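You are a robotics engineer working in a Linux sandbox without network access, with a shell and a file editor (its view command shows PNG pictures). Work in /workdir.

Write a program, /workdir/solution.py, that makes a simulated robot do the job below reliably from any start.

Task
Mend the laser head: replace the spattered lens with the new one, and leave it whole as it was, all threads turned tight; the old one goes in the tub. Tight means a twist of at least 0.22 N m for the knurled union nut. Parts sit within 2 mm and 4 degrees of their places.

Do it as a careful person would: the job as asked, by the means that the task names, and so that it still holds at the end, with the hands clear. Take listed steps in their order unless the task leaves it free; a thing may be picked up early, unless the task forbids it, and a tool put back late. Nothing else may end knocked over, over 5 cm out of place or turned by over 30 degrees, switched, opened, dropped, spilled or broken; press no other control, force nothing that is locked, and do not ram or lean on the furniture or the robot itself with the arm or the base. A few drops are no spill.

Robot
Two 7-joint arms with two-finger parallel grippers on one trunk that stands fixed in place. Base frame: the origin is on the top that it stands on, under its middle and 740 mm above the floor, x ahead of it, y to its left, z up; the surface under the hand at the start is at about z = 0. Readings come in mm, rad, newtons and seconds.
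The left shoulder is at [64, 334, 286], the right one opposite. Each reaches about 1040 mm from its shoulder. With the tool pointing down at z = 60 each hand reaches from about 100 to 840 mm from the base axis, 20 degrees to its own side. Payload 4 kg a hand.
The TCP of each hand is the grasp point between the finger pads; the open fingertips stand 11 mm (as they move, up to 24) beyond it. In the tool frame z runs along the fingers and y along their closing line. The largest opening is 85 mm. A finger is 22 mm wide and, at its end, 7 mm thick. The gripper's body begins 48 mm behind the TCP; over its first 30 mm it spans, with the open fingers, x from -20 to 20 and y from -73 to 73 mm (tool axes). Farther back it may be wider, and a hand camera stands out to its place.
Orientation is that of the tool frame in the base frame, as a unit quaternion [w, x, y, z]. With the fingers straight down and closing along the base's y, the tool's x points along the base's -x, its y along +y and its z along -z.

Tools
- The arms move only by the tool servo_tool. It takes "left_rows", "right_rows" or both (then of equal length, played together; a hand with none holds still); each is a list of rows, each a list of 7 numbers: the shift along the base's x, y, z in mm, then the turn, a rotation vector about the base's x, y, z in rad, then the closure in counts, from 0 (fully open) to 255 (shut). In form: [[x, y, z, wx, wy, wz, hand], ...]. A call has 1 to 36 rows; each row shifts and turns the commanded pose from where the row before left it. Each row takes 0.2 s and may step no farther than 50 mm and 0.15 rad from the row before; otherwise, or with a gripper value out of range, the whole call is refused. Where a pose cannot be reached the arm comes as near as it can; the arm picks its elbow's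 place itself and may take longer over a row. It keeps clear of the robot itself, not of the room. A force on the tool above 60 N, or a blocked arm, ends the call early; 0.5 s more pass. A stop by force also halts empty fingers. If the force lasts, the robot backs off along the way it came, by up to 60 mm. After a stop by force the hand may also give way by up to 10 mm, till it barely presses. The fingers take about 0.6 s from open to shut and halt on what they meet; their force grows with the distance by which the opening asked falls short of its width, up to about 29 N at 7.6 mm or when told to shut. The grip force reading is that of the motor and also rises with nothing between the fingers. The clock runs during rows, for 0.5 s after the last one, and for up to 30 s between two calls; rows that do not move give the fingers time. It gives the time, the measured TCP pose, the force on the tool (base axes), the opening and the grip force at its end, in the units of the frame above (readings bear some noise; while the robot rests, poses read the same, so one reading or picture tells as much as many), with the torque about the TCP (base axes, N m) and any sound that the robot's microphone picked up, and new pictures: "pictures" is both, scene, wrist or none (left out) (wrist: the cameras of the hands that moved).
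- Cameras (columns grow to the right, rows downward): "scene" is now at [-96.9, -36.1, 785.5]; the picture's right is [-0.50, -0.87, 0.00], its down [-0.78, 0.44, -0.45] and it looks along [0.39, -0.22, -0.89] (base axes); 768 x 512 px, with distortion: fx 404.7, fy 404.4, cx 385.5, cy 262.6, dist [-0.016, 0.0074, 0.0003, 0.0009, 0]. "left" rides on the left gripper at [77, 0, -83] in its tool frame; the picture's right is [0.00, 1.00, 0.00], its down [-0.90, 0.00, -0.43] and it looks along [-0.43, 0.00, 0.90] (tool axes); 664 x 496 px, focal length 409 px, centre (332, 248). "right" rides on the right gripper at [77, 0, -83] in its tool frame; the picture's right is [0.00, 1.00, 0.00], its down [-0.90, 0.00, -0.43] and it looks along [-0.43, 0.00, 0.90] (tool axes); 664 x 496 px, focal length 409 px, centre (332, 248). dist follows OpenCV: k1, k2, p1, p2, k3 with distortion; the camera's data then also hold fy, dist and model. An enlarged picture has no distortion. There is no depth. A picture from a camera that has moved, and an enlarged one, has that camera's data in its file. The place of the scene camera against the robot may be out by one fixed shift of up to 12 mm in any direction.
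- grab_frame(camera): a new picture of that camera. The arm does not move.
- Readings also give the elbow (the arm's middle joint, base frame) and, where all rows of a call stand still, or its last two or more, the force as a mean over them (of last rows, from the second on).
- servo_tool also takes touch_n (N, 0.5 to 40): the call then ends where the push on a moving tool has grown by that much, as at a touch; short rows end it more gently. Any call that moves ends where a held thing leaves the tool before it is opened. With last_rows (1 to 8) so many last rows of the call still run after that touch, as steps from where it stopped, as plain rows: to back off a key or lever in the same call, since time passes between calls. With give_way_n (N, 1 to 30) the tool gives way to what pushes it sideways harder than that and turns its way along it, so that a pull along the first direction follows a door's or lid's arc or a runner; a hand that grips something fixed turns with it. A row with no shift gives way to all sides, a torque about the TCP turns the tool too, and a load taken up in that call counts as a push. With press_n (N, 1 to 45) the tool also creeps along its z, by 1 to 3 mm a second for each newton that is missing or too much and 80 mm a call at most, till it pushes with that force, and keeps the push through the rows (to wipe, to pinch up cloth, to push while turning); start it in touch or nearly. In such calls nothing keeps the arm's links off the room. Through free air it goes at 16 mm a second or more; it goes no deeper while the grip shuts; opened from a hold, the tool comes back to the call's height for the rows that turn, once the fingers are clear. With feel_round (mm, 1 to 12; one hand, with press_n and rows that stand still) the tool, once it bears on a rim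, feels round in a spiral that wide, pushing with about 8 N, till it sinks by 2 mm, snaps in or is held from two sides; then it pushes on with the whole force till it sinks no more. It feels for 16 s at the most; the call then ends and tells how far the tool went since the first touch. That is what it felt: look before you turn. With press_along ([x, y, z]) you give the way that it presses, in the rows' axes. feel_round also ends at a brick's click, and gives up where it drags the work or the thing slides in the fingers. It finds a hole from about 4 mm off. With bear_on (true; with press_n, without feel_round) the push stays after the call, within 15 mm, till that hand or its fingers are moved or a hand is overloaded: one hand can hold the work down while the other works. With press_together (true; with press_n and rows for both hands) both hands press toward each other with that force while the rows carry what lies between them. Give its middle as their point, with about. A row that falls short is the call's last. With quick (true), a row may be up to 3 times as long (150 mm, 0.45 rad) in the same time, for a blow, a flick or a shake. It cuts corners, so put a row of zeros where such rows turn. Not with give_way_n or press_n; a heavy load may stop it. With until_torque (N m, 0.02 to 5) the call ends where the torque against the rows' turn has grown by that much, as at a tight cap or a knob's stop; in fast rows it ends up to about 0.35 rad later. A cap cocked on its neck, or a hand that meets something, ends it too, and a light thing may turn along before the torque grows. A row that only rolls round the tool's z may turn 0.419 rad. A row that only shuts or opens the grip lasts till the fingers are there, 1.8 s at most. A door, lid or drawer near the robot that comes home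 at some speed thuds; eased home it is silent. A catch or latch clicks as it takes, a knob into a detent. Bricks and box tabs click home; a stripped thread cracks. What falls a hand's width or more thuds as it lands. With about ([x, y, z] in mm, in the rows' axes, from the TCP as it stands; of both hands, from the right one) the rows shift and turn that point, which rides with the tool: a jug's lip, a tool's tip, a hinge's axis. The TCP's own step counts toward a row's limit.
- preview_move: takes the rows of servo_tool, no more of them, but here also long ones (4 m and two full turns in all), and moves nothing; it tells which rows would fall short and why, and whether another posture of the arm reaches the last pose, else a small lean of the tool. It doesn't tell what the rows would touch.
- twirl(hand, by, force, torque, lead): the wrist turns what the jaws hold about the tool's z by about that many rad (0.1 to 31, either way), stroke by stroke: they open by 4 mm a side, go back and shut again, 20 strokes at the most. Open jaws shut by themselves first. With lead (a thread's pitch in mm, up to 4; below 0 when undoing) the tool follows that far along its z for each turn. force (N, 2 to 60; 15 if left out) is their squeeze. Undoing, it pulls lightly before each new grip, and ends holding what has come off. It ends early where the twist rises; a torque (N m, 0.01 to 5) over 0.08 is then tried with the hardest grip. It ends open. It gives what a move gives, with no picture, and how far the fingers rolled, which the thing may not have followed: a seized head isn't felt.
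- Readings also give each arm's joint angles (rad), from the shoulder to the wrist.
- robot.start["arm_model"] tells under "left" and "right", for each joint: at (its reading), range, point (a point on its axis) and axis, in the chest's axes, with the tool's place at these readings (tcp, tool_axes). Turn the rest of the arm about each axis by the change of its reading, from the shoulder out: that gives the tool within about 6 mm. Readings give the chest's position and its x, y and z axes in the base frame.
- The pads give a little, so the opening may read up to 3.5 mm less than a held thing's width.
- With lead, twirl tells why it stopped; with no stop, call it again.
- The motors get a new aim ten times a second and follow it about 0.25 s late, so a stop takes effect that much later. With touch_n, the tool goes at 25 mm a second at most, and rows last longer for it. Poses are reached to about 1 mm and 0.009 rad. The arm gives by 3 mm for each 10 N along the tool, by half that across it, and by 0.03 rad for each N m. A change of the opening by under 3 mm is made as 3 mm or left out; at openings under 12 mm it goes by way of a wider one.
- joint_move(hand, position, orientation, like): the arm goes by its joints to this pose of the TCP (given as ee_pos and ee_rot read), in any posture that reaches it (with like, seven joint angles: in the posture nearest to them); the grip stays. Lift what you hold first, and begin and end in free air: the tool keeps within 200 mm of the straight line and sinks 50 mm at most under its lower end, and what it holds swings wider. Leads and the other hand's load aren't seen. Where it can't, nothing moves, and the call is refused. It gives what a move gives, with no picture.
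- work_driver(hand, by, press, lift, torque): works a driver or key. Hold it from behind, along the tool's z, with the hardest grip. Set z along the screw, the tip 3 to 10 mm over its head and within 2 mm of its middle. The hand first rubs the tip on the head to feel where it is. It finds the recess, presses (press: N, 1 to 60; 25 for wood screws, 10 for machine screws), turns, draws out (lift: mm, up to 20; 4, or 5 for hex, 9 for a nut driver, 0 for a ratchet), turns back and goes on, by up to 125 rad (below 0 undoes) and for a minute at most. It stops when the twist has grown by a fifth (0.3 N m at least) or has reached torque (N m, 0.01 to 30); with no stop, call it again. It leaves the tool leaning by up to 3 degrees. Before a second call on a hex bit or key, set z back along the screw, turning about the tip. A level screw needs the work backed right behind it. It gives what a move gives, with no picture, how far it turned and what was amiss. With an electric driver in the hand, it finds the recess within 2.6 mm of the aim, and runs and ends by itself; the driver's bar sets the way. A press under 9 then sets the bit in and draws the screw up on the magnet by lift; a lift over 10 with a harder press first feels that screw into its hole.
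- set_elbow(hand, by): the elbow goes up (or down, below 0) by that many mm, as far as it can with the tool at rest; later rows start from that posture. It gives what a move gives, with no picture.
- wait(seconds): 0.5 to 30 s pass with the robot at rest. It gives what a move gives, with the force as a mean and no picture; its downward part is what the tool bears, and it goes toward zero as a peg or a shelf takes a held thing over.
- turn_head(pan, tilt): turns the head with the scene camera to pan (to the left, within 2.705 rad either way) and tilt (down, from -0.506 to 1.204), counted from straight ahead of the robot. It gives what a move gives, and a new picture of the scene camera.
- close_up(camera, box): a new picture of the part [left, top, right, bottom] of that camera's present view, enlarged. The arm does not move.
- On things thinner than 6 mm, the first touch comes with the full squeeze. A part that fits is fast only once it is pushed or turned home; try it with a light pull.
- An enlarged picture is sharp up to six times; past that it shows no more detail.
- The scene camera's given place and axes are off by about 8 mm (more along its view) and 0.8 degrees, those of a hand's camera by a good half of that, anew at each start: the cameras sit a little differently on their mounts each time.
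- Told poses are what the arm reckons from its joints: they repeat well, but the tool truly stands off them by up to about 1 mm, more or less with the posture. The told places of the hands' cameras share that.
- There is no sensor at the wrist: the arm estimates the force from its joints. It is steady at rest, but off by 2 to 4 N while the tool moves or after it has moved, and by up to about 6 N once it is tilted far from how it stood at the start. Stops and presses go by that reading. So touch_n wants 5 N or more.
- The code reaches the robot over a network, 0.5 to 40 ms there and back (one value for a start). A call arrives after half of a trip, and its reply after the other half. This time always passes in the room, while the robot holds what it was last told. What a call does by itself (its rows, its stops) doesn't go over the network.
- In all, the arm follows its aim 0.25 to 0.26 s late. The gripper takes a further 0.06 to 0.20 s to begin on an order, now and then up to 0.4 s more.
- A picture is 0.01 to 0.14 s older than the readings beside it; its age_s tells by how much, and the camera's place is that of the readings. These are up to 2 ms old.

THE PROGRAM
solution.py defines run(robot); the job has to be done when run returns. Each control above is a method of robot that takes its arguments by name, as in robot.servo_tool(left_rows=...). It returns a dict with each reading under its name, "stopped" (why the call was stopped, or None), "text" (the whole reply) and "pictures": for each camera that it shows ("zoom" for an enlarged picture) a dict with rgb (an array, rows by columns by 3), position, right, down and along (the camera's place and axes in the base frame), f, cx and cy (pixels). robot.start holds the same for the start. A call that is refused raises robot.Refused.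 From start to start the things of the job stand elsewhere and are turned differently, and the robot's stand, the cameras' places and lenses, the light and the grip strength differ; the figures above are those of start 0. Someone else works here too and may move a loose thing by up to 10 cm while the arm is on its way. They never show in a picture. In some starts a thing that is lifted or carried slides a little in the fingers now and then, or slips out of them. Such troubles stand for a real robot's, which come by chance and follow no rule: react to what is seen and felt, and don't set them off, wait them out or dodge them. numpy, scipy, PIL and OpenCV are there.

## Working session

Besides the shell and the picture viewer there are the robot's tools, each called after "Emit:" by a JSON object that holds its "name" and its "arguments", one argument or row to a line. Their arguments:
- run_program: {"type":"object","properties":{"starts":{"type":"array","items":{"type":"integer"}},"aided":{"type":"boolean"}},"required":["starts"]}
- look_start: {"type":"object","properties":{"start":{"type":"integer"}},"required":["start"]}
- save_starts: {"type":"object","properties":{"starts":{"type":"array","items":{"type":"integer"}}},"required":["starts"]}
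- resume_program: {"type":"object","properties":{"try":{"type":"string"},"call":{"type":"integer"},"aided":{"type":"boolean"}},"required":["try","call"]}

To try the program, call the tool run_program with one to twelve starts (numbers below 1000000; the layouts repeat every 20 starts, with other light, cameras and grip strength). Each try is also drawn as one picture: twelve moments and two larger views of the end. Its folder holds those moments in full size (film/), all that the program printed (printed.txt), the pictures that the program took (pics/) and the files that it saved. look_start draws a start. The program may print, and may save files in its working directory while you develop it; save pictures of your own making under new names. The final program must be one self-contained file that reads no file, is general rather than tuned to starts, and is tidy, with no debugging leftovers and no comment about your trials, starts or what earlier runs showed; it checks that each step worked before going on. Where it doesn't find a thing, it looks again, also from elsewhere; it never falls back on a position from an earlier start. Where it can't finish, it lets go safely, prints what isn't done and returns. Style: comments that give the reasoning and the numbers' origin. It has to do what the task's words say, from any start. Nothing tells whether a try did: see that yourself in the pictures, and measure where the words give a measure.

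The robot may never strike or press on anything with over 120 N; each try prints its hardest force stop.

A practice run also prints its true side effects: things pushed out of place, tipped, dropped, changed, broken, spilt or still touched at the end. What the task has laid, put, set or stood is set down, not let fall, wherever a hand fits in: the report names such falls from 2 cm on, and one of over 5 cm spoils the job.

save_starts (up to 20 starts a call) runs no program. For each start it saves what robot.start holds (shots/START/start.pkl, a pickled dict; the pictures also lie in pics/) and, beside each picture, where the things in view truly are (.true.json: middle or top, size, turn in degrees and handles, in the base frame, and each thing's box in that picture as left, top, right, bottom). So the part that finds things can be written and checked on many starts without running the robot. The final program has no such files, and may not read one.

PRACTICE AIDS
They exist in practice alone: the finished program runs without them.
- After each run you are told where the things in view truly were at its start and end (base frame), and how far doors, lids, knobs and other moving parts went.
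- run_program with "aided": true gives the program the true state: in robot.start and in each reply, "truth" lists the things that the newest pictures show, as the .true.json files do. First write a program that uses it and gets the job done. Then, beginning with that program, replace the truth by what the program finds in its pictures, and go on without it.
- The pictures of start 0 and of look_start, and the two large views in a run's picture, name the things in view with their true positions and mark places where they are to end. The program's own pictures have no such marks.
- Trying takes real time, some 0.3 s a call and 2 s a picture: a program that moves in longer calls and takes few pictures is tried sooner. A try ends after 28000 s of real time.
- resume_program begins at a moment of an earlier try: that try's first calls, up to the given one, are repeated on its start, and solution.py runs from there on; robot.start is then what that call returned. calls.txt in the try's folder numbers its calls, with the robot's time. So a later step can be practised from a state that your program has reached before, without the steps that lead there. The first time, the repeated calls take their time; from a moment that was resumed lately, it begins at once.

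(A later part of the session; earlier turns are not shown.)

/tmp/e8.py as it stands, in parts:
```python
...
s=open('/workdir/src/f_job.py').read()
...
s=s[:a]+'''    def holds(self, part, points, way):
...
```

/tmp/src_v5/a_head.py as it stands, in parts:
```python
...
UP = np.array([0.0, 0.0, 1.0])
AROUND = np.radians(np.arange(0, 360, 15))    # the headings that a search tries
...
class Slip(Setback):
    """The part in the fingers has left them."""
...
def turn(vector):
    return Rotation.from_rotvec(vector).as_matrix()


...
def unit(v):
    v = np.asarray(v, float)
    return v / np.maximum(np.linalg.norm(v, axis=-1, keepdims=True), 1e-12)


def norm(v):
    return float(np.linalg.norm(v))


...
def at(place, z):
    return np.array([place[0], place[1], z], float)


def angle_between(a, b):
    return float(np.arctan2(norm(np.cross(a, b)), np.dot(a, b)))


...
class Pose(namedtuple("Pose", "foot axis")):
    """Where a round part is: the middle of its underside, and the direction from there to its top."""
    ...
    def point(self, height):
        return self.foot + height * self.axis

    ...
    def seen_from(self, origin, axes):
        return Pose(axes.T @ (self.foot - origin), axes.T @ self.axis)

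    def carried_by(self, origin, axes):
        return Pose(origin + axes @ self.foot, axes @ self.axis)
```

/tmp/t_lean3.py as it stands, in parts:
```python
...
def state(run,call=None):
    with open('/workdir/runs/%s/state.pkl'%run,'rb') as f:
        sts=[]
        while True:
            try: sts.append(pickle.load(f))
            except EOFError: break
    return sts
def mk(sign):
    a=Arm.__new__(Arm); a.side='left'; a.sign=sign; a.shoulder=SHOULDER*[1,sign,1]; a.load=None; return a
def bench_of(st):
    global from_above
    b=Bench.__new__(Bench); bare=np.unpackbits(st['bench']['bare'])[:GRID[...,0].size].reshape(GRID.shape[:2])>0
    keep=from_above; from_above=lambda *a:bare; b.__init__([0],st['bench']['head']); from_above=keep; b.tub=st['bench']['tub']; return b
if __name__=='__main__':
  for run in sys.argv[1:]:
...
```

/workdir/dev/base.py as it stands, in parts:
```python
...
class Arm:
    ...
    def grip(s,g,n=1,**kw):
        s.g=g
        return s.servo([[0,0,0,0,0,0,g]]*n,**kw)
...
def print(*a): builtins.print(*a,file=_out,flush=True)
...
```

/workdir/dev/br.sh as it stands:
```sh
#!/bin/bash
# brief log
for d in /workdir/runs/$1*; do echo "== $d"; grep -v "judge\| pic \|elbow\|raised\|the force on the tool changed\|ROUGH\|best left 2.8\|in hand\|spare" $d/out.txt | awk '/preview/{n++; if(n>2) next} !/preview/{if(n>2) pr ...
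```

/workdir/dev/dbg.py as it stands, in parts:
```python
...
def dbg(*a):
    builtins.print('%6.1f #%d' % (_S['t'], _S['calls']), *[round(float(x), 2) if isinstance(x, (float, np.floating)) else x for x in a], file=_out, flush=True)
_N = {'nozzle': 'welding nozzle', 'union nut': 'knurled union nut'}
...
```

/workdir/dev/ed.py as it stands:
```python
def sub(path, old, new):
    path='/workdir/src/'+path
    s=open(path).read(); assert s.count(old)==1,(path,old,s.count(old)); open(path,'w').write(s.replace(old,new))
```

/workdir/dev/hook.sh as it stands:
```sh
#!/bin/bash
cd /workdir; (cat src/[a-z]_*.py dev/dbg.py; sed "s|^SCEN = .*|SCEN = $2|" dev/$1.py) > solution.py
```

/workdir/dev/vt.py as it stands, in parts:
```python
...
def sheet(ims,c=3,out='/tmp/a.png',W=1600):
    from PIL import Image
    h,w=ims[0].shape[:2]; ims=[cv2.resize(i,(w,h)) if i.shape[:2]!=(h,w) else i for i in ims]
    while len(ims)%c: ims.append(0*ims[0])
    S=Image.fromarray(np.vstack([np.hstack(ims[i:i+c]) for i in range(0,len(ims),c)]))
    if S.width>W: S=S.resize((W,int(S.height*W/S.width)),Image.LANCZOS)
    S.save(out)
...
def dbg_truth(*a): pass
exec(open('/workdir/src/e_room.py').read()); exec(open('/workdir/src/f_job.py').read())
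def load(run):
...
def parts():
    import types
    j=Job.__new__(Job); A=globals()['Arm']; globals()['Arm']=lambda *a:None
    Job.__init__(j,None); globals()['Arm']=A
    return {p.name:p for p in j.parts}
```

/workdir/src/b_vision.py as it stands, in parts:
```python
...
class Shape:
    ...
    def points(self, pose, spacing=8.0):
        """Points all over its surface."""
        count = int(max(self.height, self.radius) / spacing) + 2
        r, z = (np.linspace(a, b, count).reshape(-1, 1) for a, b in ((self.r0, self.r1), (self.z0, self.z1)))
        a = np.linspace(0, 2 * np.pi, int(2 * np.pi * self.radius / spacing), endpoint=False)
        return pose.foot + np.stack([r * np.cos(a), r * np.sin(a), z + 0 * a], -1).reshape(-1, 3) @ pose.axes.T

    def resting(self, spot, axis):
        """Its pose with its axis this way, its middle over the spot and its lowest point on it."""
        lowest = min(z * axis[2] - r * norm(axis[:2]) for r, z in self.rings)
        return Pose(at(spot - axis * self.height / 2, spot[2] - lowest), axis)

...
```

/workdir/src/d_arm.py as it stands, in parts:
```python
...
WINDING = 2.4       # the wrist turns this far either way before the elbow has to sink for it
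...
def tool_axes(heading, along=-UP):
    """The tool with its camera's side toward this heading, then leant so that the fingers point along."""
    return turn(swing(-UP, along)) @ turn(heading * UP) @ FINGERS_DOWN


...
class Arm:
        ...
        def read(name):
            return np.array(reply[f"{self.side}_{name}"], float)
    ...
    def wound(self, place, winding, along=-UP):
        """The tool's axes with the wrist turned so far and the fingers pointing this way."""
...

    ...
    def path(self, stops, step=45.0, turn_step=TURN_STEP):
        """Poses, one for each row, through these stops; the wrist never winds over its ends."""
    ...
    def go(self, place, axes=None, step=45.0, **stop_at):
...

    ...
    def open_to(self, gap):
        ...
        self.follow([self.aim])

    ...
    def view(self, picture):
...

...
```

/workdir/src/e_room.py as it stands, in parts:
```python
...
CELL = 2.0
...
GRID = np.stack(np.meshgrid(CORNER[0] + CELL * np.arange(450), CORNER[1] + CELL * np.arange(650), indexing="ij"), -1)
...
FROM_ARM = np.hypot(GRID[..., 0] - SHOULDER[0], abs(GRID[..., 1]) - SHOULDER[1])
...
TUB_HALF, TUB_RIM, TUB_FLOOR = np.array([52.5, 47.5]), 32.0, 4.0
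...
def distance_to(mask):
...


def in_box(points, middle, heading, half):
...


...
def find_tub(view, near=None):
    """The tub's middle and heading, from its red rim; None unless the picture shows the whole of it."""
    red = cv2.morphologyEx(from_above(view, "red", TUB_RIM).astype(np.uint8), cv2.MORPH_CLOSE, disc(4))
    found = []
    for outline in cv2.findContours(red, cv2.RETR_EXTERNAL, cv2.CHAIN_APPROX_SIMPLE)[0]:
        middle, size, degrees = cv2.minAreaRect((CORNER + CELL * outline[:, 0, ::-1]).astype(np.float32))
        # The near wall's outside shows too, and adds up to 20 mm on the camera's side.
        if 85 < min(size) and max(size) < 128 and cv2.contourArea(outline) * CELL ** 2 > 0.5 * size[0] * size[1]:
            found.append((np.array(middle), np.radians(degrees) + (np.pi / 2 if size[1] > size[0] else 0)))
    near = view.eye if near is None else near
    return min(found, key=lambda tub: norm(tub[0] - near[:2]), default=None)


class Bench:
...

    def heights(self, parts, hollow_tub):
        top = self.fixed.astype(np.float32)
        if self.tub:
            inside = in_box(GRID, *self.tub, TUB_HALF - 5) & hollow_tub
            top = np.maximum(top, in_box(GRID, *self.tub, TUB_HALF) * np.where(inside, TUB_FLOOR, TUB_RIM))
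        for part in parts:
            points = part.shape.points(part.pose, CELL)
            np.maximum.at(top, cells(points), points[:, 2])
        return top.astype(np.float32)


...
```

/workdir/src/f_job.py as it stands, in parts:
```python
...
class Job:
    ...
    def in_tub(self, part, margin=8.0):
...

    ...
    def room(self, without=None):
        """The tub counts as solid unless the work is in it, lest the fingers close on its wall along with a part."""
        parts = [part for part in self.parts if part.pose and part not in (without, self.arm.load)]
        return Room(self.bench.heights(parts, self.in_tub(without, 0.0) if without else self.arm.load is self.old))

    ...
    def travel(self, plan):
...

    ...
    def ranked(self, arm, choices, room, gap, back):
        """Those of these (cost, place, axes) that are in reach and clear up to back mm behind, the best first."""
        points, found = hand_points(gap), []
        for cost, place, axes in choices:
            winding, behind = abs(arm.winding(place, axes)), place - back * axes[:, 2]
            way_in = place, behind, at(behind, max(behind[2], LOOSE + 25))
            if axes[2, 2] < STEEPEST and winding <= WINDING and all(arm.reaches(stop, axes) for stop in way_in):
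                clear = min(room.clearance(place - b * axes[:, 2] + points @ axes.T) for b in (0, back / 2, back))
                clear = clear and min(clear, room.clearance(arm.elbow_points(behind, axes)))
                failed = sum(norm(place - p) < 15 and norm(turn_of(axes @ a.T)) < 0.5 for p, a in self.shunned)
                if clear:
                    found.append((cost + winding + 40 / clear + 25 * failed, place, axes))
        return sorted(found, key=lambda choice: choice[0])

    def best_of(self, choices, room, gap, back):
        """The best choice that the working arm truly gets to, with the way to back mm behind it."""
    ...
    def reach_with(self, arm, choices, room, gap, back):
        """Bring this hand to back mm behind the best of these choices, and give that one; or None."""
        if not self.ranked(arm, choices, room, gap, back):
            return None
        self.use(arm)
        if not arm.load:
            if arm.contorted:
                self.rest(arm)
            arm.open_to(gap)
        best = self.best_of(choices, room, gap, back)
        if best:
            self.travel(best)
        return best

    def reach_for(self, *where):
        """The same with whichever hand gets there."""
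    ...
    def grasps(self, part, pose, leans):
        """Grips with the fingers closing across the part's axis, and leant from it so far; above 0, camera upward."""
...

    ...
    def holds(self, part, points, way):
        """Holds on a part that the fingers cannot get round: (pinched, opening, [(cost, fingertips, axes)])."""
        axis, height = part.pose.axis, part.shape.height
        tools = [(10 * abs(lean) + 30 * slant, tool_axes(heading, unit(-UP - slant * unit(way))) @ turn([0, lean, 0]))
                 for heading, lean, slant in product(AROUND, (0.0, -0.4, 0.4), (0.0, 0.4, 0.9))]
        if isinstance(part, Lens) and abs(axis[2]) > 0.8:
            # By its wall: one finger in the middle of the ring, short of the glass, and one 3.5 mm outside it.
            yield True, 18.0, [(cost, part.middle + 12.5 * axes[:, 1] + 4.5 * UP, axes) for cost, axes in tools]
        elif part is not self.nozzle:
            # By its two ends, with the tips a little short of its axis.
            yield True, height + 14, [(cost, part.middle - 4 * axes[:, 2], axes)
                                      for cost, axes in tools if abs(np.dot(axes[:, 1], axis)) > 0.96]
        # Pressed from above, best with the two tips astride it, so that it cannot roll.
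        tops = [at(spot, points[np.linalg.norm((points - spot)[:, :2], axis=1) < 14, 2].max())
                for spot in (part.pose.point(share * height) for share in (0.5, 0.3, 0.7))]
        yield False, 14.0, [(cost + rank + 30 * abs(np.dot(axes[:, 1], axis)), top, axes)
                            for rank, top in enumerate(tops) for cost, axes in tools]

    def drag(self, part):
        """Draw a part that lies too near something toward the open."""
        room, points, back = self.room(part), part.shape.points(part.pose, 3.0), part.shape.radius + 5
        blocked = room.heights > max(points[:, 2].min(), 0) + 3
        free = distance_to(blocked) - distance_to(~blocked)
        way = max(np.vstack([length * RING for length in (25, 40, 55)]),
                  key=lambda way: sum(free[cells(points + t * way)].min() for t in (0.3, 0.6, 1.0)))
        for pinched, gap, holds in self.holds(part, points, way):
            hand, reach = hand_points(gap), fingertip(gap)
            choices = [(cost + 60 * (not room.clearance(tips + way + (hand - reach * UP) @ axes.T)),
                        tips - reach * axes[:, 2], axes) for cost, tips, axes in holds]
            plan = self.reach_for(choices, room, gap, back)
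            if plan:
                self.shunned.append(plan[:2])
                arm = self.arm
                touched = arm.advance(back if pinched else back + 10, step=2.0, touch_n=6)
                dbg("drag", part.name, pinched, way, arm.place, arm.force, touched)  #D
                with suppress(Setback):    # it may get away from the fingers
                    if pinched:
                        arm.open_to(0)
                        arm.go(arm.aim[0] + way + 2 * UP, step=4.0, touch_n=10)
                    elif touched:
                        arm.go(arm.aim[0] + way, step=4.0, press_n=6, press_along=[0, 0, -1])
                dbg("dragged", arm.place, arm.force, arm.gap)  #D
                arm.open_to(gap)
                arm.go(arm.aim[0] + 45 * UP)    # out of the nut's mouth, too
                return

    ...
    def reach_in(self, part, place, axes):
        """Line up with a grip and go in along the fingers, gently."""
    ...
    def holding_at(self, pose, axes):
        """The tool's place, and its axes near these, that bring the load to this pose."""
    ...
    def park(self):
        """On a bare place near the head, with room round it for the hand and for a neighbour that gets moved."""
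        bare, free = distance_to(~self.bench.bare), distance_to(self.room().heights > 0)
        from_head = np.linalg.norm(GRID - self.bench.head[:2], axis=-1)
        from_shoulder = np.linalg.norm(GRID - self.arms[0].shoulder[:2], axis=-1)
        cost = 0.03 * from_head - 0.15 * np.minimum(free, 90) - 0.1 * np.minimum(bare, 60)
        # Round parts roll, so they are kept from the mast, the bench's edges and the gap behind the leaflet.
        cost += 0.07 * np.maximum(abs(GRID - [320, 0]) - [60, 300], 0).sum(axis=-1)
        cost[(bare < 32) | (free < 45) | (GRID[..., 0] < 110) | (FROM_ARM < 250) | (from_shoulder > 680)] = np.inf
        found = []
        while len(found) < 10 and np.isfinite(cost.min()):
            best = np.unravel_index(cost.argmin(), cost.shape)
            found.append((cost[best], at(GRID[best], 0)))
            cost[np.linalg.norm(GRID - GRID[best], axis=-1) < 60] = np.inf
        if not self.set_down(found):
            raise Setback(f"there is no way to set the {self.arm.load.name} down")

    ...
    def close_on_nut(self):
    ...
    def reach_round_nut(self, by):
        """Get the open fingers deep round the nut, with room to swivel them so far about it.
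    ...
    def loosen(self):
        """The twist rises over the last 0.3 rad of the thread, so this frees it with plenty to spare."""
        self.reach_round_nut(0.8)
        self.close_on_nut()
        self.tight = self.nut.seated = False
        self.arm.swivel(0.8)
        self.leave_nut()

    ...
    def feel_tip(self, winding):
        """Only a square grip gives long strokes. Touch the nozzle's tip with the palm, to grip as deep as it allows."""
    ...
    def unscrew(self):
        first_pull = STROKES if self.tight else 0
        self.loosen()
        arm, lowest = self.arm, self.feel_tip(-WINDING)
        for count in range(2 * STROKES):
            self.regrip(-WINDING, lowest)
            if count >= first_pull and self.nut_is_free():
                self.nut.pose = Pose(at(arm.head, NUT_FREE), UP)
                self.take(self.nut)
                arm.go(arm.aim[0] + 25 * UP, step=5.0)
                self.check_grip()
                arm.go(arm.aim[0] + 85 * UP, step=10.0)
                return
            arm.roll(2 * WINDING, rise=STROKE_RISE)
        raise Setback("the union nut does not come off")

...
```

```bash
cd /workdir; cat > /tmp/ed4.py <<'EOF'
exec(open('/workdir/dev/ed.py').read())
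sub('e_room.py', '''    """The tub's middle and heading, from its red rim; None unless the picture shows the whole of it."""
''', '''    """The tub's middle and heading, from its red rim; None unless the picture shows the whole of it, from above."""
''')
sub('e_room.py', '''        # The near wall's outside shows too, and adds up to 20 mm on the camera's side.
        if 85 < min(size) and max(size) < 128 and cv2.contourArea(outline) * CELL ** 2 > 0.5 * size[0] * size[1]:
''', '''        # The near wall's outside shows too, and adds up to 20 mm on the camera's side at a slant of 40 degrees.
        whole = 85 < min(size) and max(size) < 128 and cv2.contourArea(outline) * CELL ** 2 > 0.5 * size[0] * size[1]
        if whole and angle_between(view.eye - at(middle, TUB_RIM), UP) < 0.7:
''')
sub('f_job.py', '''        elif part is not self.nozzle:
            # By its two ends, with the tips a little short of its axis.
''', '''        elif part is self.nozzle:
            # By its barrel or by its thin end, with the fingers opened only 3 mm a side.
            for spot, gap in ((part.pose.point(45), 28.0), (part.pose.point(70), 22.0)):
                yield True, gap, [(cost, spot + 2 * axes[:, 2], axes)
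                                  for cost, axes in tools if abs(np.dot(axes[:, 1], axis)) < 0.2]
        else:
            # By its two ends, with the tips a little short of its axis.
''')
sub('f_job.py', '''        blocked = room.heights > max(points[:, 2].min(), 0) + 3
''', '''        blocked = room.heights > max(points[:, 2].min(), 0) + 3
        if self.in_tub(part):
            blocked |= ~in_box(GRID, *self.bench.tub, TUB_HALF)
''')
sub('f_job.py', '''        self.travel(best)
        self.reach_in(nut, best.place, best.axes)
''', '''        self.travel(best)
        self.reach_in(nut, best.place, best.axes)
        return best
''')
sub('f_job.py', '''        self.reach_round_nut(0.8)
        self.close_on_nut()
''', '''        self.shunned.append(self.reach_round_nut(0.8)[:2])    # until the hand has got away from there again
        self.close_on_nut()
''')
sub('f_job.py', '''        arm, lowest = self.arm, self.feel_tip(-WINDING)
''', '''        arm, lowest = self.arm, self.feel_tip(-WINDING)
        self.shunned.pop()
''')
EOF
python3 /tmp/ed4.py; dev/hook.sh x13 "(4, 4, 0.75)"; cat dev/x12.py; ls dev/x*.py; head -30 dev/x11.py
```

```text
SCEN = None
def _run(robot):
    job = restore(robot, *SCEN)
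    for a in job.arms:
        a.rested = np.array([0.9, 0.3, 0, 1.3, 0, 1.5, 0]) * [a.sign, 1, a.sign, 1, a.sign, 1, a.sign]
    try:
        job.work()
    except Exception as why:
        dbg("TROUBLE", why, traceback.format_exc())
    job.wind_up()
dev/x1.py
dev/x10.py
dev/x11.py
dev/x12.py
dev/x13.py
dev/x2.py
dev/x3.py
dev/x4.py
dev/x5.py
dev/x6.py
dev/x7.py
dev/x8.py
dev/x9.py
SCEN = None
_step1 = Job.step; _left = {}; _rng = []
def step(self):
    arm, part = self.arm, self.arm.load
    if not _rng: _rng.append(np.random.default_rng(int(abs(self.robot.start['left_ee_pos'][0]) * 10) + SCEN[0])); _left.update(SCEN[1])
    rng = _rng[0]
    if part and _left.get(part.name) and angle_between(arm.grip.axis, -UP) < 0.12:
        _left[part.name] -= 1
        free = distance_to(self.room().heights > 0); bare = distance_to(~self.bench.bare)
        ok = (free > 60) & (bare > 40) & (GRID[..., 0] > 130) & (FROM_ARM > 200) & (np.linalg.norm(GRID - arm.head[:2], axis=-1) < 260)
        best = None
        if not ok.any(): ok = (free > 40) & (bare > 25) & (GRID[..., 0] > 130) & (FROM_ARM > 200) & (np.linalg.norm(GRID - arm.head[:2], axis=-1) < 360)
        for _ in range(30 * int(ok.any())):
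            spot = GRID[ok][rng.integers(ok.sum())]
            axes = arm.wound(at(spot, 60), rng.uniform(-2, 2)) @ turn([0, -rng.uniform(0.55, 0.75), 0])
            place = at(spot, {'nozzle': 25, 'union nut': 55, 'new lens': 30}[part.name]) - axes @ arm.grip.foot
            best = self.best_of([(0.0, place, axes)], self.room(), 70, 0.0)
            if best: break
        if best:
            self.travel(best); part.pose = arm.grip.carried_by(arm.place, arm.axes); arm.load = None
            arm.open_to(part.width + 14); arm.go(arm.aim[0] + 70 * UP); self.robot.wait(seconds=1)
            t = [t for t in self.robot.grab_frame(camera=arm.side)['truth'] if t['name'] == _N.get(part.name, part.name)]
            dbg('ROUND dropped', part.name, 'at', spot, '->', *([np.array(t[0]['centre']), t[0]['tilt']] if t else []))
            raise Slip(part)
    return _step1(self)
Job.step = step
```

```bash
cd /workdir; cat > /tmp/ed5.py <<'EOF'
exec(open('/workdir/dev/ed.py').read())
sub('f_job.py', '''(part.pose.point(70), 22.0)):''', '''(part.pose.point(76), 24.0)):''')
EOF
python3 /tmp/ed5.py; cat > dev/x14.py <<'EOF'
SCEN = None
_step1 = Job.step; _left = {}; _rng = []
def step(self):
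    arm, part = self.arm, self.arm.load
    if not _rng:
        _rng.append(np.random.default_rng(int(abs(self.robot.start['left_ee_pos'][0]) * 10) + SCEN[0])); _left.update(SCEN[1])
    rng = _rng[0]
    if part and _left.get(part.name) and arm.holds_squarely and self.old not in self.stack:
        _left[part.name] -= 1
        free = distance_to(self.room().heights > 3); tub = rng.random() < SCEN[2]
        ok = (free > 10) & (free < 35) & self.bench.bare & (GRID[..., 0] > 110) & (FROM_ARM > 200) & (np.linalg.norm(GRID - arm.head[:2], axis=-1) < 260)
        if tub: ok = in_box(GRID, *self.bench.tub, TUB_HALF - 25)
        best = None
        for _ in range(30):
            spot = GRID[ok][rng.integers(ok.sum())]
            axes = arm.wound(at(spot, 60), rng.uniform(-2, 2)) @ turn([0, -rng.uniform(0.65, 0.9), 0])
            place = at(spot, 75) - axes @ arm.grip.point(part.shape.height / 2)
            best = self.best_of([(0.0, place, axes)], self.room(), 60, 0.0)
            if best: break
        if best:
            self.travel(best); part.pose = arm.grip.carried_by(arm.place, arm.axes); arm.load = None
            arm.open_to(part.width + 14); arm.go(arm.aim[0] + 70 * UP); self.robot.wait(seconds=1)
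            t = [t for t in self.robot.grab_frame(camera='scene')['truth'] if t['name'] == _N.get(part.name, part.name)]
            dbg('ROUND dropped', part.name, 'tub' * tub, 'at', spot, '->', *([np.array(t[0]['centre']), t[0]['tilt']] if t else []))
            raise Slip(part)
    return _step1(self)
Job.step = step
EOF
dev/hook.sh x14 "(1, {'nozzle': 2, 'new lens': 1, 'union nut': 1}, 0.45)"
```

```text
(no output)
```

Emit:
{"name": "run_program", "arguments": {
  "starts": [0,3,6,8,10,12,13,17],
  "aided": true
}}

```text
start 0: the program ran to its end; ended at 1110 s after 700 calls; force stops 0; side effects: none; picture: runs/059_start0/film.png
truly, at the start (base frame, mm): new lens middle [458.0, -84.0, 8.0], turned 133.0 degrees; welding nozzle middle [275.0, -100.0, 150.0], turned -90.0 degrees; knurled union nut middle [275.0, -100.0, 114.0], turned -90.0 degrees; used tub top [275.0, -285.0, 4.0], turned -90.0 degrees; tub middle [275.0, -285.0, 16.0], turned -90.0 degrees; laser head leaflet middle [618.0, -176.0, 133.0], turned -92.0 degrees
truly, at the end (base frame, mm): welding nozzle middle [275.0, -101.0, 150.0], turned -73.0 degrees; knurled union nut middle [275.0, -100.0, 114.0], turned -56.0 degrees; spattered lens middle [278.0, -286.0, 12.0], turned 19.0 degrees; used tub top [275.0, -285.0, 4.0], turned -90.0 degrees
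Looking for it, as the spattered lens slipped out of the fingers.
Looking for it, as the new lens slipped out of the fingers.
Looking for it, as the nozzle slipped out of the fingers.
Once more, as no grip had room at the nozzle.
Looking for it, as the nozzle slipped out of the fingers.
Looking for it, as the union nut slipped out of the fingers.
Once more, as the union nut is not where it should be.
The laser head is mended.

start 3: the program ran to its end; ended at 1420 s after 940 calls; force stops 0; side effects: none; picture: runs/059_start3/film.png
truly, at the start (base frame, mm): new lens middle [198.0, 261.0, 14.0], turned -21.0 degrees; welding nozzle middle [275.0, 100.0, 150.0], turned -90.0 degrees; knurled union nut middle [275.0, 100.0, 114.0], turned -90.0 degrees; used tub top [275.0, -85.0, 4.0], turned -90.0 degrees; laser head leaflet middle [486.0, 160.0, 133.0], turned -86.0 degrees; optics pad middle [232.0, 258.0, 3.0], turned -55.0 degrees; tub middle [275.0, -85.0, 16.0], turned -90.0 degrees
truly, at the end (base frame, mm): welding nozzle middle [276.0, 100.0, 150.0], turned -163.0 degrees; knurled union nut middle [275.0, 100.0, 114.0], turned 164.0 degrees; spattered lens middle [276.0, -86.0, 12.0], turned -75.0 degrees; used tub top [275.0, -86.0, 4.0], turned -90.0 degrees
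Looking for it, as the new lens slipped out of the fingers.
Looking for it, as the new lens slipped out of the fingers.
Looking for it, as the nozzle slipped out of the fingers.
Once more, as no grip had room at the nozzle.
Once more, as no grip had room at the nozzle.
Once more, as no grip had room at the nozzle.
Once more, as no grip had room at the nozzle.
Once more, as no grip had room at the nozzle.
Once more, as no grip had room at the nozzle.
Once more, as no grip had room at the nozzle.
Once more, as no grip had room at the nozzle.
Once more, as the nozzle is not where it should be.
Looking for it, as the nozzle slipped out of the fingers.
Once more, as the nozzle is not where it should be.
Looking for it, as the union nut slipped out of the fingers.
Looking for it, as the union nut slipped out of the fingers.
The laser head is mended.

start 6: the program ran to its end; ended at 1065 s after 698 calls; force stops 0; side effects: none; picture: runs/059_start6/film.png
truly, at the start (base frame, mm): new lens middle [132.0, 145.0, 8.0], turned -140.0 degrees; welding nozzle middle [225.0, 50.0, 150.0], turned -90.0 degrees; knurled union nut middle [225.0, 50.0, 114.0], turned -90.0 degrees; used tub top [225.0, -135.0, 4.0], turned -90.0 degrees; laser head leaflet middle [442.0, 131.0, 133.0], turned -105.0 degrees; optics pad middle [220.0, 220.0, 3.0], turned -90.0 degrees
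truly, at the end (base frame, mm): welding nozzle middle [225.0, 50.0, 150.0], turned 103.0 degrees; knurled union nut middle [225.0, 50.0, 114.0], turned -62.0 degrees; spattered lens middle [242.0, -143.0, 12.0], turned -59.0 degrees; used tub top [225.0, -137.0, 4.0], turned -90.0 degrees
Looking for it, as the new lens slipped out of the fingers.
Looking for it, as the nozzle slipped out of the fingers.
Once more, as the spattered lens seemed to have been moved.
Once more, as no grip had room at the spattered lens.
Looking for it, as the nozzle slipped out of the fingers.
Looking for it, as the union nut slipped out of the fingers.
The laser head is mended.

start 8: the program ran to its end; ended at 1106 s after 765 calls; force stops 0; side effects: none; picture: runs/059_start8/film.png
truly, at the start (base frame, mm): new lens middle [84.0, 176.0, 8.0], turned 100.0 degrees; welding nozzle middle [175.0, 0.0, 150.0], turned -90.0 degrees; knurled union nut middle [175.0, 0.0, 114.0], turned -90.0 degrees; used tub top [175.0, -185.0, 4.0], turned -90.0 degrees; laser head leaflet middle [421.0, 114.0, 133.0], turned -79.0 degrees
truly, at the end (base frame, mm): new lens middle [175.0, 0.0, 107.0], turned -123.0 degrees; welding nozzle middle [264.0, 108.0, 13.0], turned -170.0 degrees; knurled union nut middle [310.0, -176.0, 18.0], turned -44.0 degrees; spattered lens middle [176.0, -185.0, 12.0], turned -67.0 degrees; used tub top [175.0, -185.0, 4.0], turned -90.0 degrees
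Looking for it, as the new lens slipped out of the fingers.
Looking for it, as the new lens slipped out of the fingers.
Once more, as no grip had room at the new lens.
Once more, as the spattered lens is not where it should be.
Once more, as no grip had room at the new lens.
Once more, as no grip had room at the new lens.
Looking for it, as the nozzle slipped out of the fingers.
Looking for it, as the nozzle slipped out of the fingers.
Once more, as the fingers met something on their way to the nozzle.
Once more, as the fingers met something on their way to the nozzle.
Once more, as the fingers met something on their way to the nozzle.
Once more, as the fingers met something on their way to the nozzle.
Once more, as the fingers met something on their way to the nozzle.
Once more, as the fingers met something on their way to the nozzle.
Once more, as the fingers met something on their way to the nozzle.
Once more, as the fingers met something on their way to the nozzle.
Once more, as the fingers met something on their way to the nozzle.
Once more, as the fingers met something on their way to the nozzle.
Once more, as the fingers met something on their way to the nozzle.
Once more, as the fingers met something on their way to the nozzle.
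Once more, as the fingers met something on their way to the nozzle.
Once more, as the fingers met something on their way to the nozzle.
Once more, as the fingers met something on their way to the nozzle.
Once more, as the fingers met something on their way to the nozzle.
Once more, as the fingers met something on their way to the nozzle.
Once more, as the fingers met something on their way to the nozzle.
Once more, as the fingers met something on their way to the nozzle.
Once more, as the fingers met something on their way to the nozzle.
Once more, as the fingers met something on their way to the nozzle.
Once more, as the fingers met something on their way to the nozzle.
Once more, as the fingers met something on their way to the nozzle.
Stopping, as too much went wrong.
Not done: the nozzle is not in its place on the head; the union nut is not in its place on the head; the union nut is not tight.

start 10: the program ran to its end; ended at 1834 s after 1111 calls; force stops 0; side effects: none; picture: runs/059_start10/film.png
truly, at the start (base frame, mm): new lens middle [136.0, 88.0, 8.0], turned -116.0 degrees; welding nozzle middle [275.0, 50.0, 150.0], turned -90.0 degrees; knurled union nut middle [275.0, 50.0, 114.0], turned -90.0 degrees; used tub top [275.0, -135.0, 4.0], turned -90.0 degrees; laser head leaflet middle [498.0, -56.0, 133.0], turned -77.0 degrees
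truly, at the end (base frame, mm): new lens middle [275.0, 50.0, 107.0], turned -102.0 degrees; welding nozzle middle [253.0, -155.0, 17.0], turned -14.0 degrees; knurled union nut middle [368.0, 224.0, 18.0], turned -7.0 degrees; spattered lens middle [280.0, -178.0, 12.0], turned 9.0 degrees; used tub top [274.0, -155.0, 4.0], turned -99.0 degrees
Looking for it, as the new lens slipped out of the fingers.
Once more, as no grip had room at the new lens.
Once more, as the new lens seemed to have been moved.
Looking for it, as the nozzle slipped out of the fingers.
Once more, as the nozzle is not where it should be.
Looking for it, as the nozzle slipped out of the fingers.
Once more, as the spattered lens seemed to have been moved.
Once more, as no grip had room at the spattered lens.
Once more, as no grip had room at the nozzle.
Once more, as no grip had room at the spattered lens.
Once more, as no grip had room at the nozzle.
Once more, as no grip had room at the spattered lens.
Once more, as the nozzle seemed to have been moved.
Once more, as no grip had room at the spattered lens.
Once more, as no grip had room at the nozzle.
Once more, as no grip had room at the spattered lens.
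Once more, as no grip had room at the nozzle.
Once more, as no grip had room at the spattered lens.
Once more, as no grip had room at the nozzle.
Once more, as the fingers met something on their way to the spattered lens.
Once more, as no grip had room at the nozzle.
Once more, as no grip had room at the spattered lens.
Once more, as no grip had room at the nozzle.
Once more, as no grip had room at the spattered lens.
Once more, as no grip had room at the nozzle.
Once more, as the fingers met something on their way to the spattered lens.
Once more, as no grip had room at the nozzle.
Once more, as the fingers met something on their way to the spattered lens.
Once more, as no grip had room at the nozzle.
Once more, as the spattered lens lies otherwise than it seemed.
Once more, as no grip had room at the nozzle.
Stopping, as too much went wrong.
Not done: the nozzle is not in its place on the head; the union nut is not in its place on the head; the union nut is not tight.

start 12: the program ran to its end; ended at 1758 s after 1018 calls; force stops 0; side effects: none; picture: runs/059_start12/film.png
truly, at the start (base frame, mm): new lens middle [191.0, -19.0, 14.0], turned -151.0 degrees; welding nozzle middle [225.0, 50.0, 150.0], turned -90.0 degrees; knurled union nut middle [225.0, 50.0, 114.0], turned -90.0 degrees; used tub top [225.0, -135.0, 4.0], turned -90.0 degrees; laser head leaflet middle [421.0, 113.0, 133.0], turned -97.0 degrees; optics pad middle [220.0, 220.0, 3.0], turned -90.0 degrees; tub middle [225.0, -135.0, 16.0], turned -90.0 degrees
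truly, at the end (base frame, mm): new lens middle [225.0, 50.0, 107.0], turned -114.0 degrees; welding nozzle middle [221.0, -155.0, 18.0], turned -166.0 degrees; knurled union nut middle [306.0, -271.0, 18.0], turned -63.0 degrees; spattered lens middle [195.0, -177.0, 12.0], turned -19.0 degrees; used tub top [207.0, -161.0, 4.0], turned -87.0 degrees
Looking for it, as the new lens slipped out of the fingers.
Looking for it, as the nozzle slipped out of the fingers.
Once more, as the spattered lens seemed to have been moved.
Once more, as no grip had room at the spattered lens.
Once more, as no grip had room at the nozzle.
Once more, as no grip had room at the spattered lens.
Once more, as no grip had room at the nozzle.
Once more, as no grip had room at the spattered lens.
Once more, as no grip had room at the nozzle.
Once more, as the fingers met something on their way to the spattered lens.
Once more, as no grip had room at the nozzle.
Once more, as the fingers met something on their way to the spattered lens.
Once more, as no grip had room at the nozzle.
Once more, as the fingers met something on their way to the spattered lens.
Once more, as no grip had room at the nozzle.
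Once more, as no grip had room at the spattered lens.
Once more, as no grip had room at the nozzle.
Once more, as no grip had room at the spattered lens.
Once more, as no grip had room at the nozzle.
Once more, as no grip had room at the spattered lens.
Once more, as no grip had room at the nozzle.
Once more, as no grip had room at the spattered lens.
Once more, as the nozzle seemed to have been moved.
Once more, as the fingers met something on their way to the spattered lens.
Once more, as the tub seemed to have been moved.
Once more, as the spattered lens lies otherwise than it seemed.
Once more, as no grip had room at the nozzle.
solution.py:818: RuntimeWarning: overflow encountered in multiply
  return CELL * cv2.distanceTransform((~mask).astype(np.uint8), cv2.DIST_L2, 5)
Once more, as no grip had room at the spattered lens.
Once more, as no grip had room at the nozzle.
Once more, as no grip had room at the spattered lens.
Once more, as the nozzle seemed to have been moved.
Stopping, as too much went wrong.
Not done: the nozzle is not in its place on the head; the union nut is not in its place on the head; the union nut is not tight.

start 13: the program ran to its end; ended at 2138 s after 1257 calls; force stops 0; side effects: none; picture: runs/059_start13/film.png
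truly, at the start (base frame, mm): new lens middle [268.0, -9.0, 8.0], turned 81.0 degrees; welding nozzle middle [175.0, 0.0, 150.0], turned -90.0 degrees; knurled union nut middle [175.0, 0.0, 114.0], turned -90.0 degrees; used tub top [175.0, -185.0, 4.0], turned -90.0 degrees; laser head leaflet middle [461.0, 53.0, 133.0], turned -105.0 degrees
truly, at the end (base frame, mm): welding nozzle middle [176.0, 0.0, 150.0], turned -26.0 degrees; knurled union nut middle [175.0, 0.0, 114.0], turned -75.0 degrees; spattered lens middle [201.0, -209.0, 12.0], turned -24.0 degrees; used tub top [174.0, -183.0, 4.0], turned -88.0 degrees
Looking for it, as the new lens slipped out of the fingers.
Looking for it, as the nozzle slipped out of the fingers.
Looking for it, as the nozzle slipped out of the fingers.
Once more, as no grip had room at the nozzle.
Once more, as no grip had room at the spattered lens.
Once more, as no grip had room at the nozzle.
Once more, as the spattered lens seemed to have been moved.
Once more, as no grip had room at the nozzle.
Once more, as no grip had room at the spattered lens.
Once more, as no grip had room at the nozzle.
Once more, as no grip had room at the spattered lens.
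Once more, as no grip had room at the nozzle.
Once more, as no grip had room at the spattered lens.
Once more, as no grip had room at the nozzle.
Once more, as no grip had room at the spattered lens.
Once more, as no grip had room at the nozzle.
Once more, as the spattered lens seemed to have been moved.
Once more, as no grip had room at the spattered lens.
Once more, as no grip had room at the spattered lens.
Once more, as no grip had room at the nozzle.
Once more, as no grip had room at the spattered lens.
Looking for it, as the union nut slipped out of the fingers.
Once more, as no grip had room at the union nut.
Once more, as no grip had room at the union nut.
Once more, as no grip had room at the union nut.
Once more, as no grip had room at the union nut.
Once more, as no grip had room at the union nut.
The laser head is mended.

start 17: the program ran to its end; ended at 1635 s after 1054 calls; force stops 0; side effects: used tub was pushed out of place; picture: runs/059_start17/film.png
truly, at the start (base frame, mm): new lens middle [325.0, 207.0, 14.0], turned -29.0 degrees; welding nozzle middle [225.0, 50.0, 150.0], turned -90.0 degrees; knurled union nut middle [225.0, 50.0, 114.0], turned -90.0 degrees; used tub top [225.0, -135.0, 4.0], turned -90.0 degrees; laser head leaflet middle [573.0, -83.0, 133.0], turned -100.0 degrees; tub middle [225.0, -135.0, 16.0], turned -90.0 degrees; optics pad middle [297.0, 182.0, 3.0], turned -55.0 degrees
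truly, at the end (base frame, mm): welding nozzle middle [225.0, 49.0, 150.0], turned -133.0 degrees; knurled union nut middle [225.0, 50.0, 114.0], turned 179.0 degrees; spattered lens middle [357.0, -53.0, 12.0], turned 58.0 degrees; used tub top [350.0, -93.0, 4.0], turned -59.0 degrees
Looking for it, as the new lens slipped out of the fingers.
Once more, as no grip had room at the new lens.
Once more, as the new lens seemed to have been moved.
Once more, as no grip had room at the new lens.
Once more, as the spattered lens is not where it should be.
Looking for it, as the spattered lens slipped out of the fingers.
Looking for it, as the nozzle slipped out of the fingers.
Looking for it, as the nozzle slipped out of the fingers.
Once more, as the spattered lens seemed to have been moved.
Once more, as the nozzle is not where it should be.
Once more, as the tub seemed to have been moved.
Once more, as no grip had room at the spattered lens.
Once more, as no grip had room at the nozzle.
Once more, as the spattered lens seemed to have been moved.
Once more, as no grip had room at the nozzle.
Once more, as no grip had room at the spattered lens.
Looking for it, as the nozzle slipped out of the fingers.
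Once more, as the nozzle is not where it should be.
Once more, as the union nut is not where it should be.
Looking for it, as the union nut slipped out of the fingers.
The laser head is mended.
```

```bash
cd /workdir; dev/br.sh 059_start17 150 | grep -v "GRIP\|preview" | grep -B7 -A1 "MOVED used tub" | cut -c1-150 | head -40; echo ......; dev/br.sh 059_start8 150 | grep -B7 "met something" | sed -n 1,26p
```

```text
 825.1 #546 STEP load None ['new lens'] ['spattered lens'] left [ 1.7  0.8  0.8  1.5 -0.6  1.1 -1.8]
 845.0 #559 INSPECT spattered lens c [ 252.41 -111.04   11.12] tilt 179.88 sure 0.69 ERR [-0.6 -0.  -0.9] true tilt 180
 845.0 #559 STEP load None ['new lens'] [] left [ 1.   0.6 -0.3  1.6  0.2  0.9  0.6]
 849.1 #561 best left 20.53 [ 252.43 -111.01   30.78] -0.5 [-0. -0. -1.] 1
 852.1 #565 SEE spattered lens c [ 252.22 -110.48   10.83] tilt 179.61 sure 0.9 ERR [-0.8  0.5 -1.2] true tilt 180
 860.7 #568 MOVED welding nozzle [ 239. -159.   31.] [ 227. -156.   29.] 78 hand [ 252.1 -110.7   33.5]
 862.0 #569 MOVED welding nozzle [ 227. -156.   29.] [ 226. -156.   44.] 73 hand [ 252.7 -110.9   34.3]
 862.0 #569 MOVED used tub [ 223. -129.    4.] [ 223. -129.   19.] None hand [ 252.7 -110.9   34.3]
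 862.0 #569 MOVED tub [ 223. -129.   16.] [ 222. -129.   31.] 4 hand [ 252.7 -110.9   34.3]
 862.0 #569 STEP load spattered lens ['new lens'] [] left [ 1.1  0.7 -0.2  1.7  0.2  0.7  0.4]
 862.0 #571 best left -12.01 [361.12 -67.05  30.65] -0.11 [ 0.01  0.   -1.  ] 182
 865.1 #572 MOVED welding nozzle [ 226. -156.   44.] [ 366. -119.  116.] 73 hand [ 252.3 -110.9   52.6]
 865.1 #572 MOVED used tub [ 223. -129.   19.] [349. -98.  91.] None hand [ 252.3 -110.9   52.6]
 865.1 #572 MOVED tub [ 222. -129.   31.] [348. -99. 103.] 5 hand [ 252.3 -110.9   52.6]
 868.8 #574 MOVED welding nozzle [ 366. -119.  116.] [ 365. -119.   66.] 73 hand [361.5 -66.7 125. ]
 868.8 #574 MOVED used tub [349. -98.  91.] [348. -99.  41.] None hand [361.5 -66.7 125. ]
 868.8 #574 MOVED tub [348. -99. 103.] [347. -99.  53.] 5 hand [361.5 -66.7 125. ]
 870.7 #575 MOVED welding nozzle [ 365. -119.   66.] [ 365. -120.   34.] 73 hand [360.7 -67.   75. ]
 870.7 #575 MOVED used tub [348. -99.  41.] [348. -99.   8.] None hand [360.7 -67.   75. ]
 870.7 #575 MOVED tub [347. -99.  53.] [347. -99.  20.] 5 hand [360.7 -67.   75. ]
--
1033.4 #679 STEP load None ['new lens'] ['spattered lens', 'spattered lens'] left [ 1.4  0.4  0.4  2.   0.1  0.4 -0.6]
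1045.4 #691 INSPECT spattered lens c [356.78 -71.87  11.52] tilt 179.93 sure 0.77 ERR [-0.2  0.1  0.5] true tilt 180
1045.4 #691 STEP load None ['new lens'] [] left [ 0.9  0.6 -0.1  1.6  0.1  0.9  0.8]
1049.8 #693 best left 93.51 [ 357.39 -111.16   36.65] -1.51 [-0.   -0.37 -0.93] 4
1057.1 #697 drag nozzle True [ 0. 25.  0.] [ 357.8 -111.2   36.4] [-1.9  0.5 -2.4] False
1060.2 #699 MOVED welding nozzle [ 356. -121.   18.] [355. -96.  19.] 99 hand [ 358.  -111.2   36.6]
1060.2 #699 MOVED spattered lens [357. -72.  12.] [359. -56.  12.] 180 hand [ 358.  -111.2   36.6]
1060.2 #699 MOVED used tub [ 344. -102.    4.] [350. -93.   4.] None hand [ 358.  -111.2   36.6]
1060.2 #699 MOVED tub [ 344. -102.   16.] [350. -93.  16.] 0 hand [ 358.  -111.2   36.6]
......
 776.5 #515 best left 50.21 [264.12 114.29  33.43] -0.74 [ 0. -0. -1.] 84
 785.4 #520 GRIP nozzle c [263.17 109.99  25.25] tilt 97.82 sure 0.87 ERR [ 0.2  1.  -0.7] true tilt 97
 788.5 #522 set down nozzle [263.94 151.39  20.68] [ 0.   -0.99 -0.17] -0.45
 790.9 #525 SEE nozzle c [263.82 108.85  12.15] tilt 100.49 sure 0.86 ERR [-0.2  0.8 -0.9] true tilt 100
 790.9 #525 STEP load None ['new lens'] [] left [ 0.7  0.4 -0.2  2.2  0.1  0.6  0.6]
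 792.1 #527 best left 31.73 [263.88 100.63  27.04] -0.42 [-0.01  0.68 -0.73] 1
 796.9 #531 SEE nozzle c [264.18 109.12  13.85] tilt 99.46 sure 0.9 ERR [0.2 1.1 0.9] true tilt 100
 799.8 #533 SETBACK the fingers met something on their way to the nozzle
 803.1 #535 STEP load None ['new lens'] [] left [ 1.1  0.9 -0.1  1.5  0.3  1.4  0.2]
 804.1 #537 best left 56.46 [264.2  101.17  28.9 ] -0.42 [-0.    0.67 -0.74] 1
 808.3 #541 SEE nozzle c [263.84 109.    13.72] tilt 99.39 sure 0.92 ERR [-0.2  1.   0.7] true tilt 100
 811.3 #543 SETBACK the fingers met something on their way to the nozzle
 814.3 #545 STEP load None ['new lens'] [] left [ 1.1  0.9 -0.1  1.5  0.3  1.5  0.2]
 815.4 #547 best left 81.44 [263.88 101.08  28.77] -0.42 [-0.    0.67 -0.74] 1
 819.9 #551 SEE nozzle c [263.83 109.06  13.6 ] tilt 99.52 sure 0.91 ERR [-0.2  1.1  0.6] true tilt 100
 822.7 #553 SETBACK the fingers met something on their way to the nozzle
 826.1 #555 STEP load None ['new lens'] [] left [ 1.1  0.9 -0.1  1.5  0.3  1.5  0.2]
 827.1 #557 best left 106.48 [263.87 101.1   28.64] -0.42 [-0.    0.67 -0.74] 1
 831.6 #561 SEE nozzle c [264.04 109.19  13.6 ] tilt 99.41 sure 0.91 ERR [0.  1.2 0.6] true tilt 100
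 834.4 #563 SETBACK the fingers met something on their way to the nozzle
 843.7 #567 STEP load None ['new lens'] [] left [-0.1  0.3  1.3  1.3 -0.3  1.8  0.3]
 844.8 #569 best left 131.45 [264.08 101.26  28.65] -0.42 [-0.    0.67 -0.74] 1
 852.4 #573 SEE nozzle c [263.91 108.95  13.77] tilt 99.32 sure 0.91 ERR [-0.1  1.   0.8] true tilt 100
 855.6 #575 SETBACK the fingers met something on their way to the nozzle
 858.8 #577 STEP load None ['new lens'] [] left [ 1.1  0.9 -0.1  1.6  0.3  1.4  0.2]
 859.9 #579 best left 156.43 [263.95 101.04  28.83] -0.42 [-0.    0.67 -0.74] 1
```

```bash
cd /workdir; cat > /tmp/ed6.py <<'EOF'
exec(open('/workdir/dev/ed.py').read())
sub('e_room.py', '''    def heights(self, parts, hollow_tub):
        top = self.fixed.astype(np.float32)
        if self.tub:
            inside = in_box(GRID, *self.tub, TUB_HALF - 5) & hollow_tub
            top = np.maximum(top, in_box(GRID, *self.tub, TUB_HALF) * np.where(inside, TUB_FLOOR, TUB_RIM))
''', '''    def heights(self, parts, work_in_tub):
        """The tub's wall is thickened on the side away from the work, lest the fingers close on it with a part."""
        top = self.fixed.astype(np.float32)
        if self.tub:
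            walls = np.where(in_box(GRID, *self.tub, TUB_HALF - 5) & work_in_tub, TUB_FLOOR, TUB_RIM)
            top = np.maximum(top, walls * in_box(GRID, *self.tub, TUB_HALF + 20 * work_in_tub))
''')
sub('f_job.py', '''        """The tub counts as solid unless the work is in it, lest the fingers close on its wall along with a part."""
''', '')
sub('f_job.py', '''        blocked = room.heights > max(points[:, 2].min(), 0) + 3
        if self.in_tub(part):
            blocked |= ~in_box(GRID, *self.bench.tub, TUB_HALF)
''', '''        blocked = room.heights > max(points[:, 2].min() + 3, TUB_FLOOR)
''')
sub('f_job.py', '''                if clear:
                    found.append(''', '''                if clear and failed < 3:
                    found.append(''')
sub('f_job.py', '''        cost[(bare < 32) | (free < 45)''', '''        if self.bench.tub:    # what falls into the tub is hard to get out, so the way there should not cross it
            cost += 0.05 * np.clip((GRID - self.bench.head[:2]) @ unit(self.bench.tub[0] - self.bench.head[:2]), 0, 100)
        cost[(bare < 32) | (free < 45)''')
EOF
python3 /tmp/ed6.py; cat > /tmp/t_park.py <<'EOF'
exec(open('/tmp/t_lean3.py').read().split("if __name__")[0])
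import glob,os
seen={}
for d in sorted(glob.glob('/workdir/runs/05[6-9]_start*')+glob.glob('/workdir/runs/04[49]_start*')):
    n=int(d.split('start')[1])%20
    if os.path.exists(d+'/state.pkl'): seen[n]=os.path.basename(d)
ims=[]
for n in sorted(seen):
    st=state(seen[n])[0]; P=parts(); job=Job.__new__(Job); job.arms=[mk(1),mk(-1)]; job.shunned=[]; job.old=P['spattered lens']; job.parts=list(P.values()); job.bench=bench_of(st); job.arm=job.arms[0]
    for k,(pose,seated) in st['parts'].items(): P[k].pose=pose and Pose(*pose)
    out=[]
    for name in ('union nut','nozzle'):
        part=P[name]; job.arm.load=part; got=[]; job.set_down=lambda f:(got.extend(f),True)[1]; job.park()
        pose=part.shape.resting(np.zeros(3),UP); _,place,axes=next(job.grasps(part,pose,[0.0])); job.arm.grip=pose.seen_from(place,axes); room=job.room()
        ch=[(c,*job.holding_at(part.shape.resting(s,UP),tool_axes(h))) for c,s in got for h in AROUND[::2]]
        r=job.ranked(job.arm,ch,room,part.width+12,45.0); s=at(r[0][1],0); part.pose=Pose(s,UP); job.arm.load=None; out.append(s[:2].round().astype(int).tolist())
    print(n,job.bench.head[:2].round(),'lens',P['new lens'].pose and P['new lens'].pose.foot[:2].round(),out)
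    h=job.room().heights; im=np.dstack([np.clip(h*3,0,255),100*job.bench.bare+np.clip(h,0,150),np.clip(h*3,0,255)]).astype(np.uint8)[:330][::-1,::-1][:,100:550].copy(); cv2.putText(im,str(n),(5,25),0,1,(255,255,0),2); ims.append(im)
sheet(ims,c=4)
EOF
python3 /tmp/t_park.py
```

```text
0 [ 275. -100.] lens [459. -83.] [[378, 36], [354, 150]]
1 [275.  50.] lens [218.  90.] [[368, 184], [404, 50]]
2 [276.  50.] lens [197.  92.] [[378, 186], [414, 74]]
3 [275. 100.] lens [196. 263.] [[312, 300], [330, 220]]
4 [275.  50.] lens [157. 241.] [[310, 204], [398, 142]]
5 [275.  50.] lens [375. 183.] [[414, 50], [364, 290]]
6 [225.  50.] lens [133. 145.] [[310, 288], [292, 196]]
7 [225. 100.] lens [88. 59.] [[342, -56], [286, 208]]
8 [175.   0.] lens [ 85. 177.] [[286, 0], [264, 110]]
9 [274.  50.] lens [283. -37.] [[340, 312], [340, 158]]
10 [275.  50.] lens [135.  86.] [[368, 224], [314, 328]]
11 [275.   1.] lens [ 160. -101.] [[370, 144], [408, 0]]
12 [225.  51.] lens [190. -16.] [[284, 160], [306, -270]]
13 [175.   0.] lens [268.  -8.] [[278, 136], [300, 250]]
14 [225. 100.] lens [68. 94.] [[328, 236], [342, 118]]
15 [275. -51.] lens [164.  67.] [[378, 86], [414, -50]]
16 [275. -50.] lens [259. 159.] [[380, 84], [414, -50]]
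17 [225.  50.] lens [325. 207.] [[364, 50], [382, 300]]
18 [275.  50.] lens [112.   3.] [[362, 290], [348, 188]]
19 [275. -50.] lens [396. 161.] [[366, 74], [288, 220]]
```

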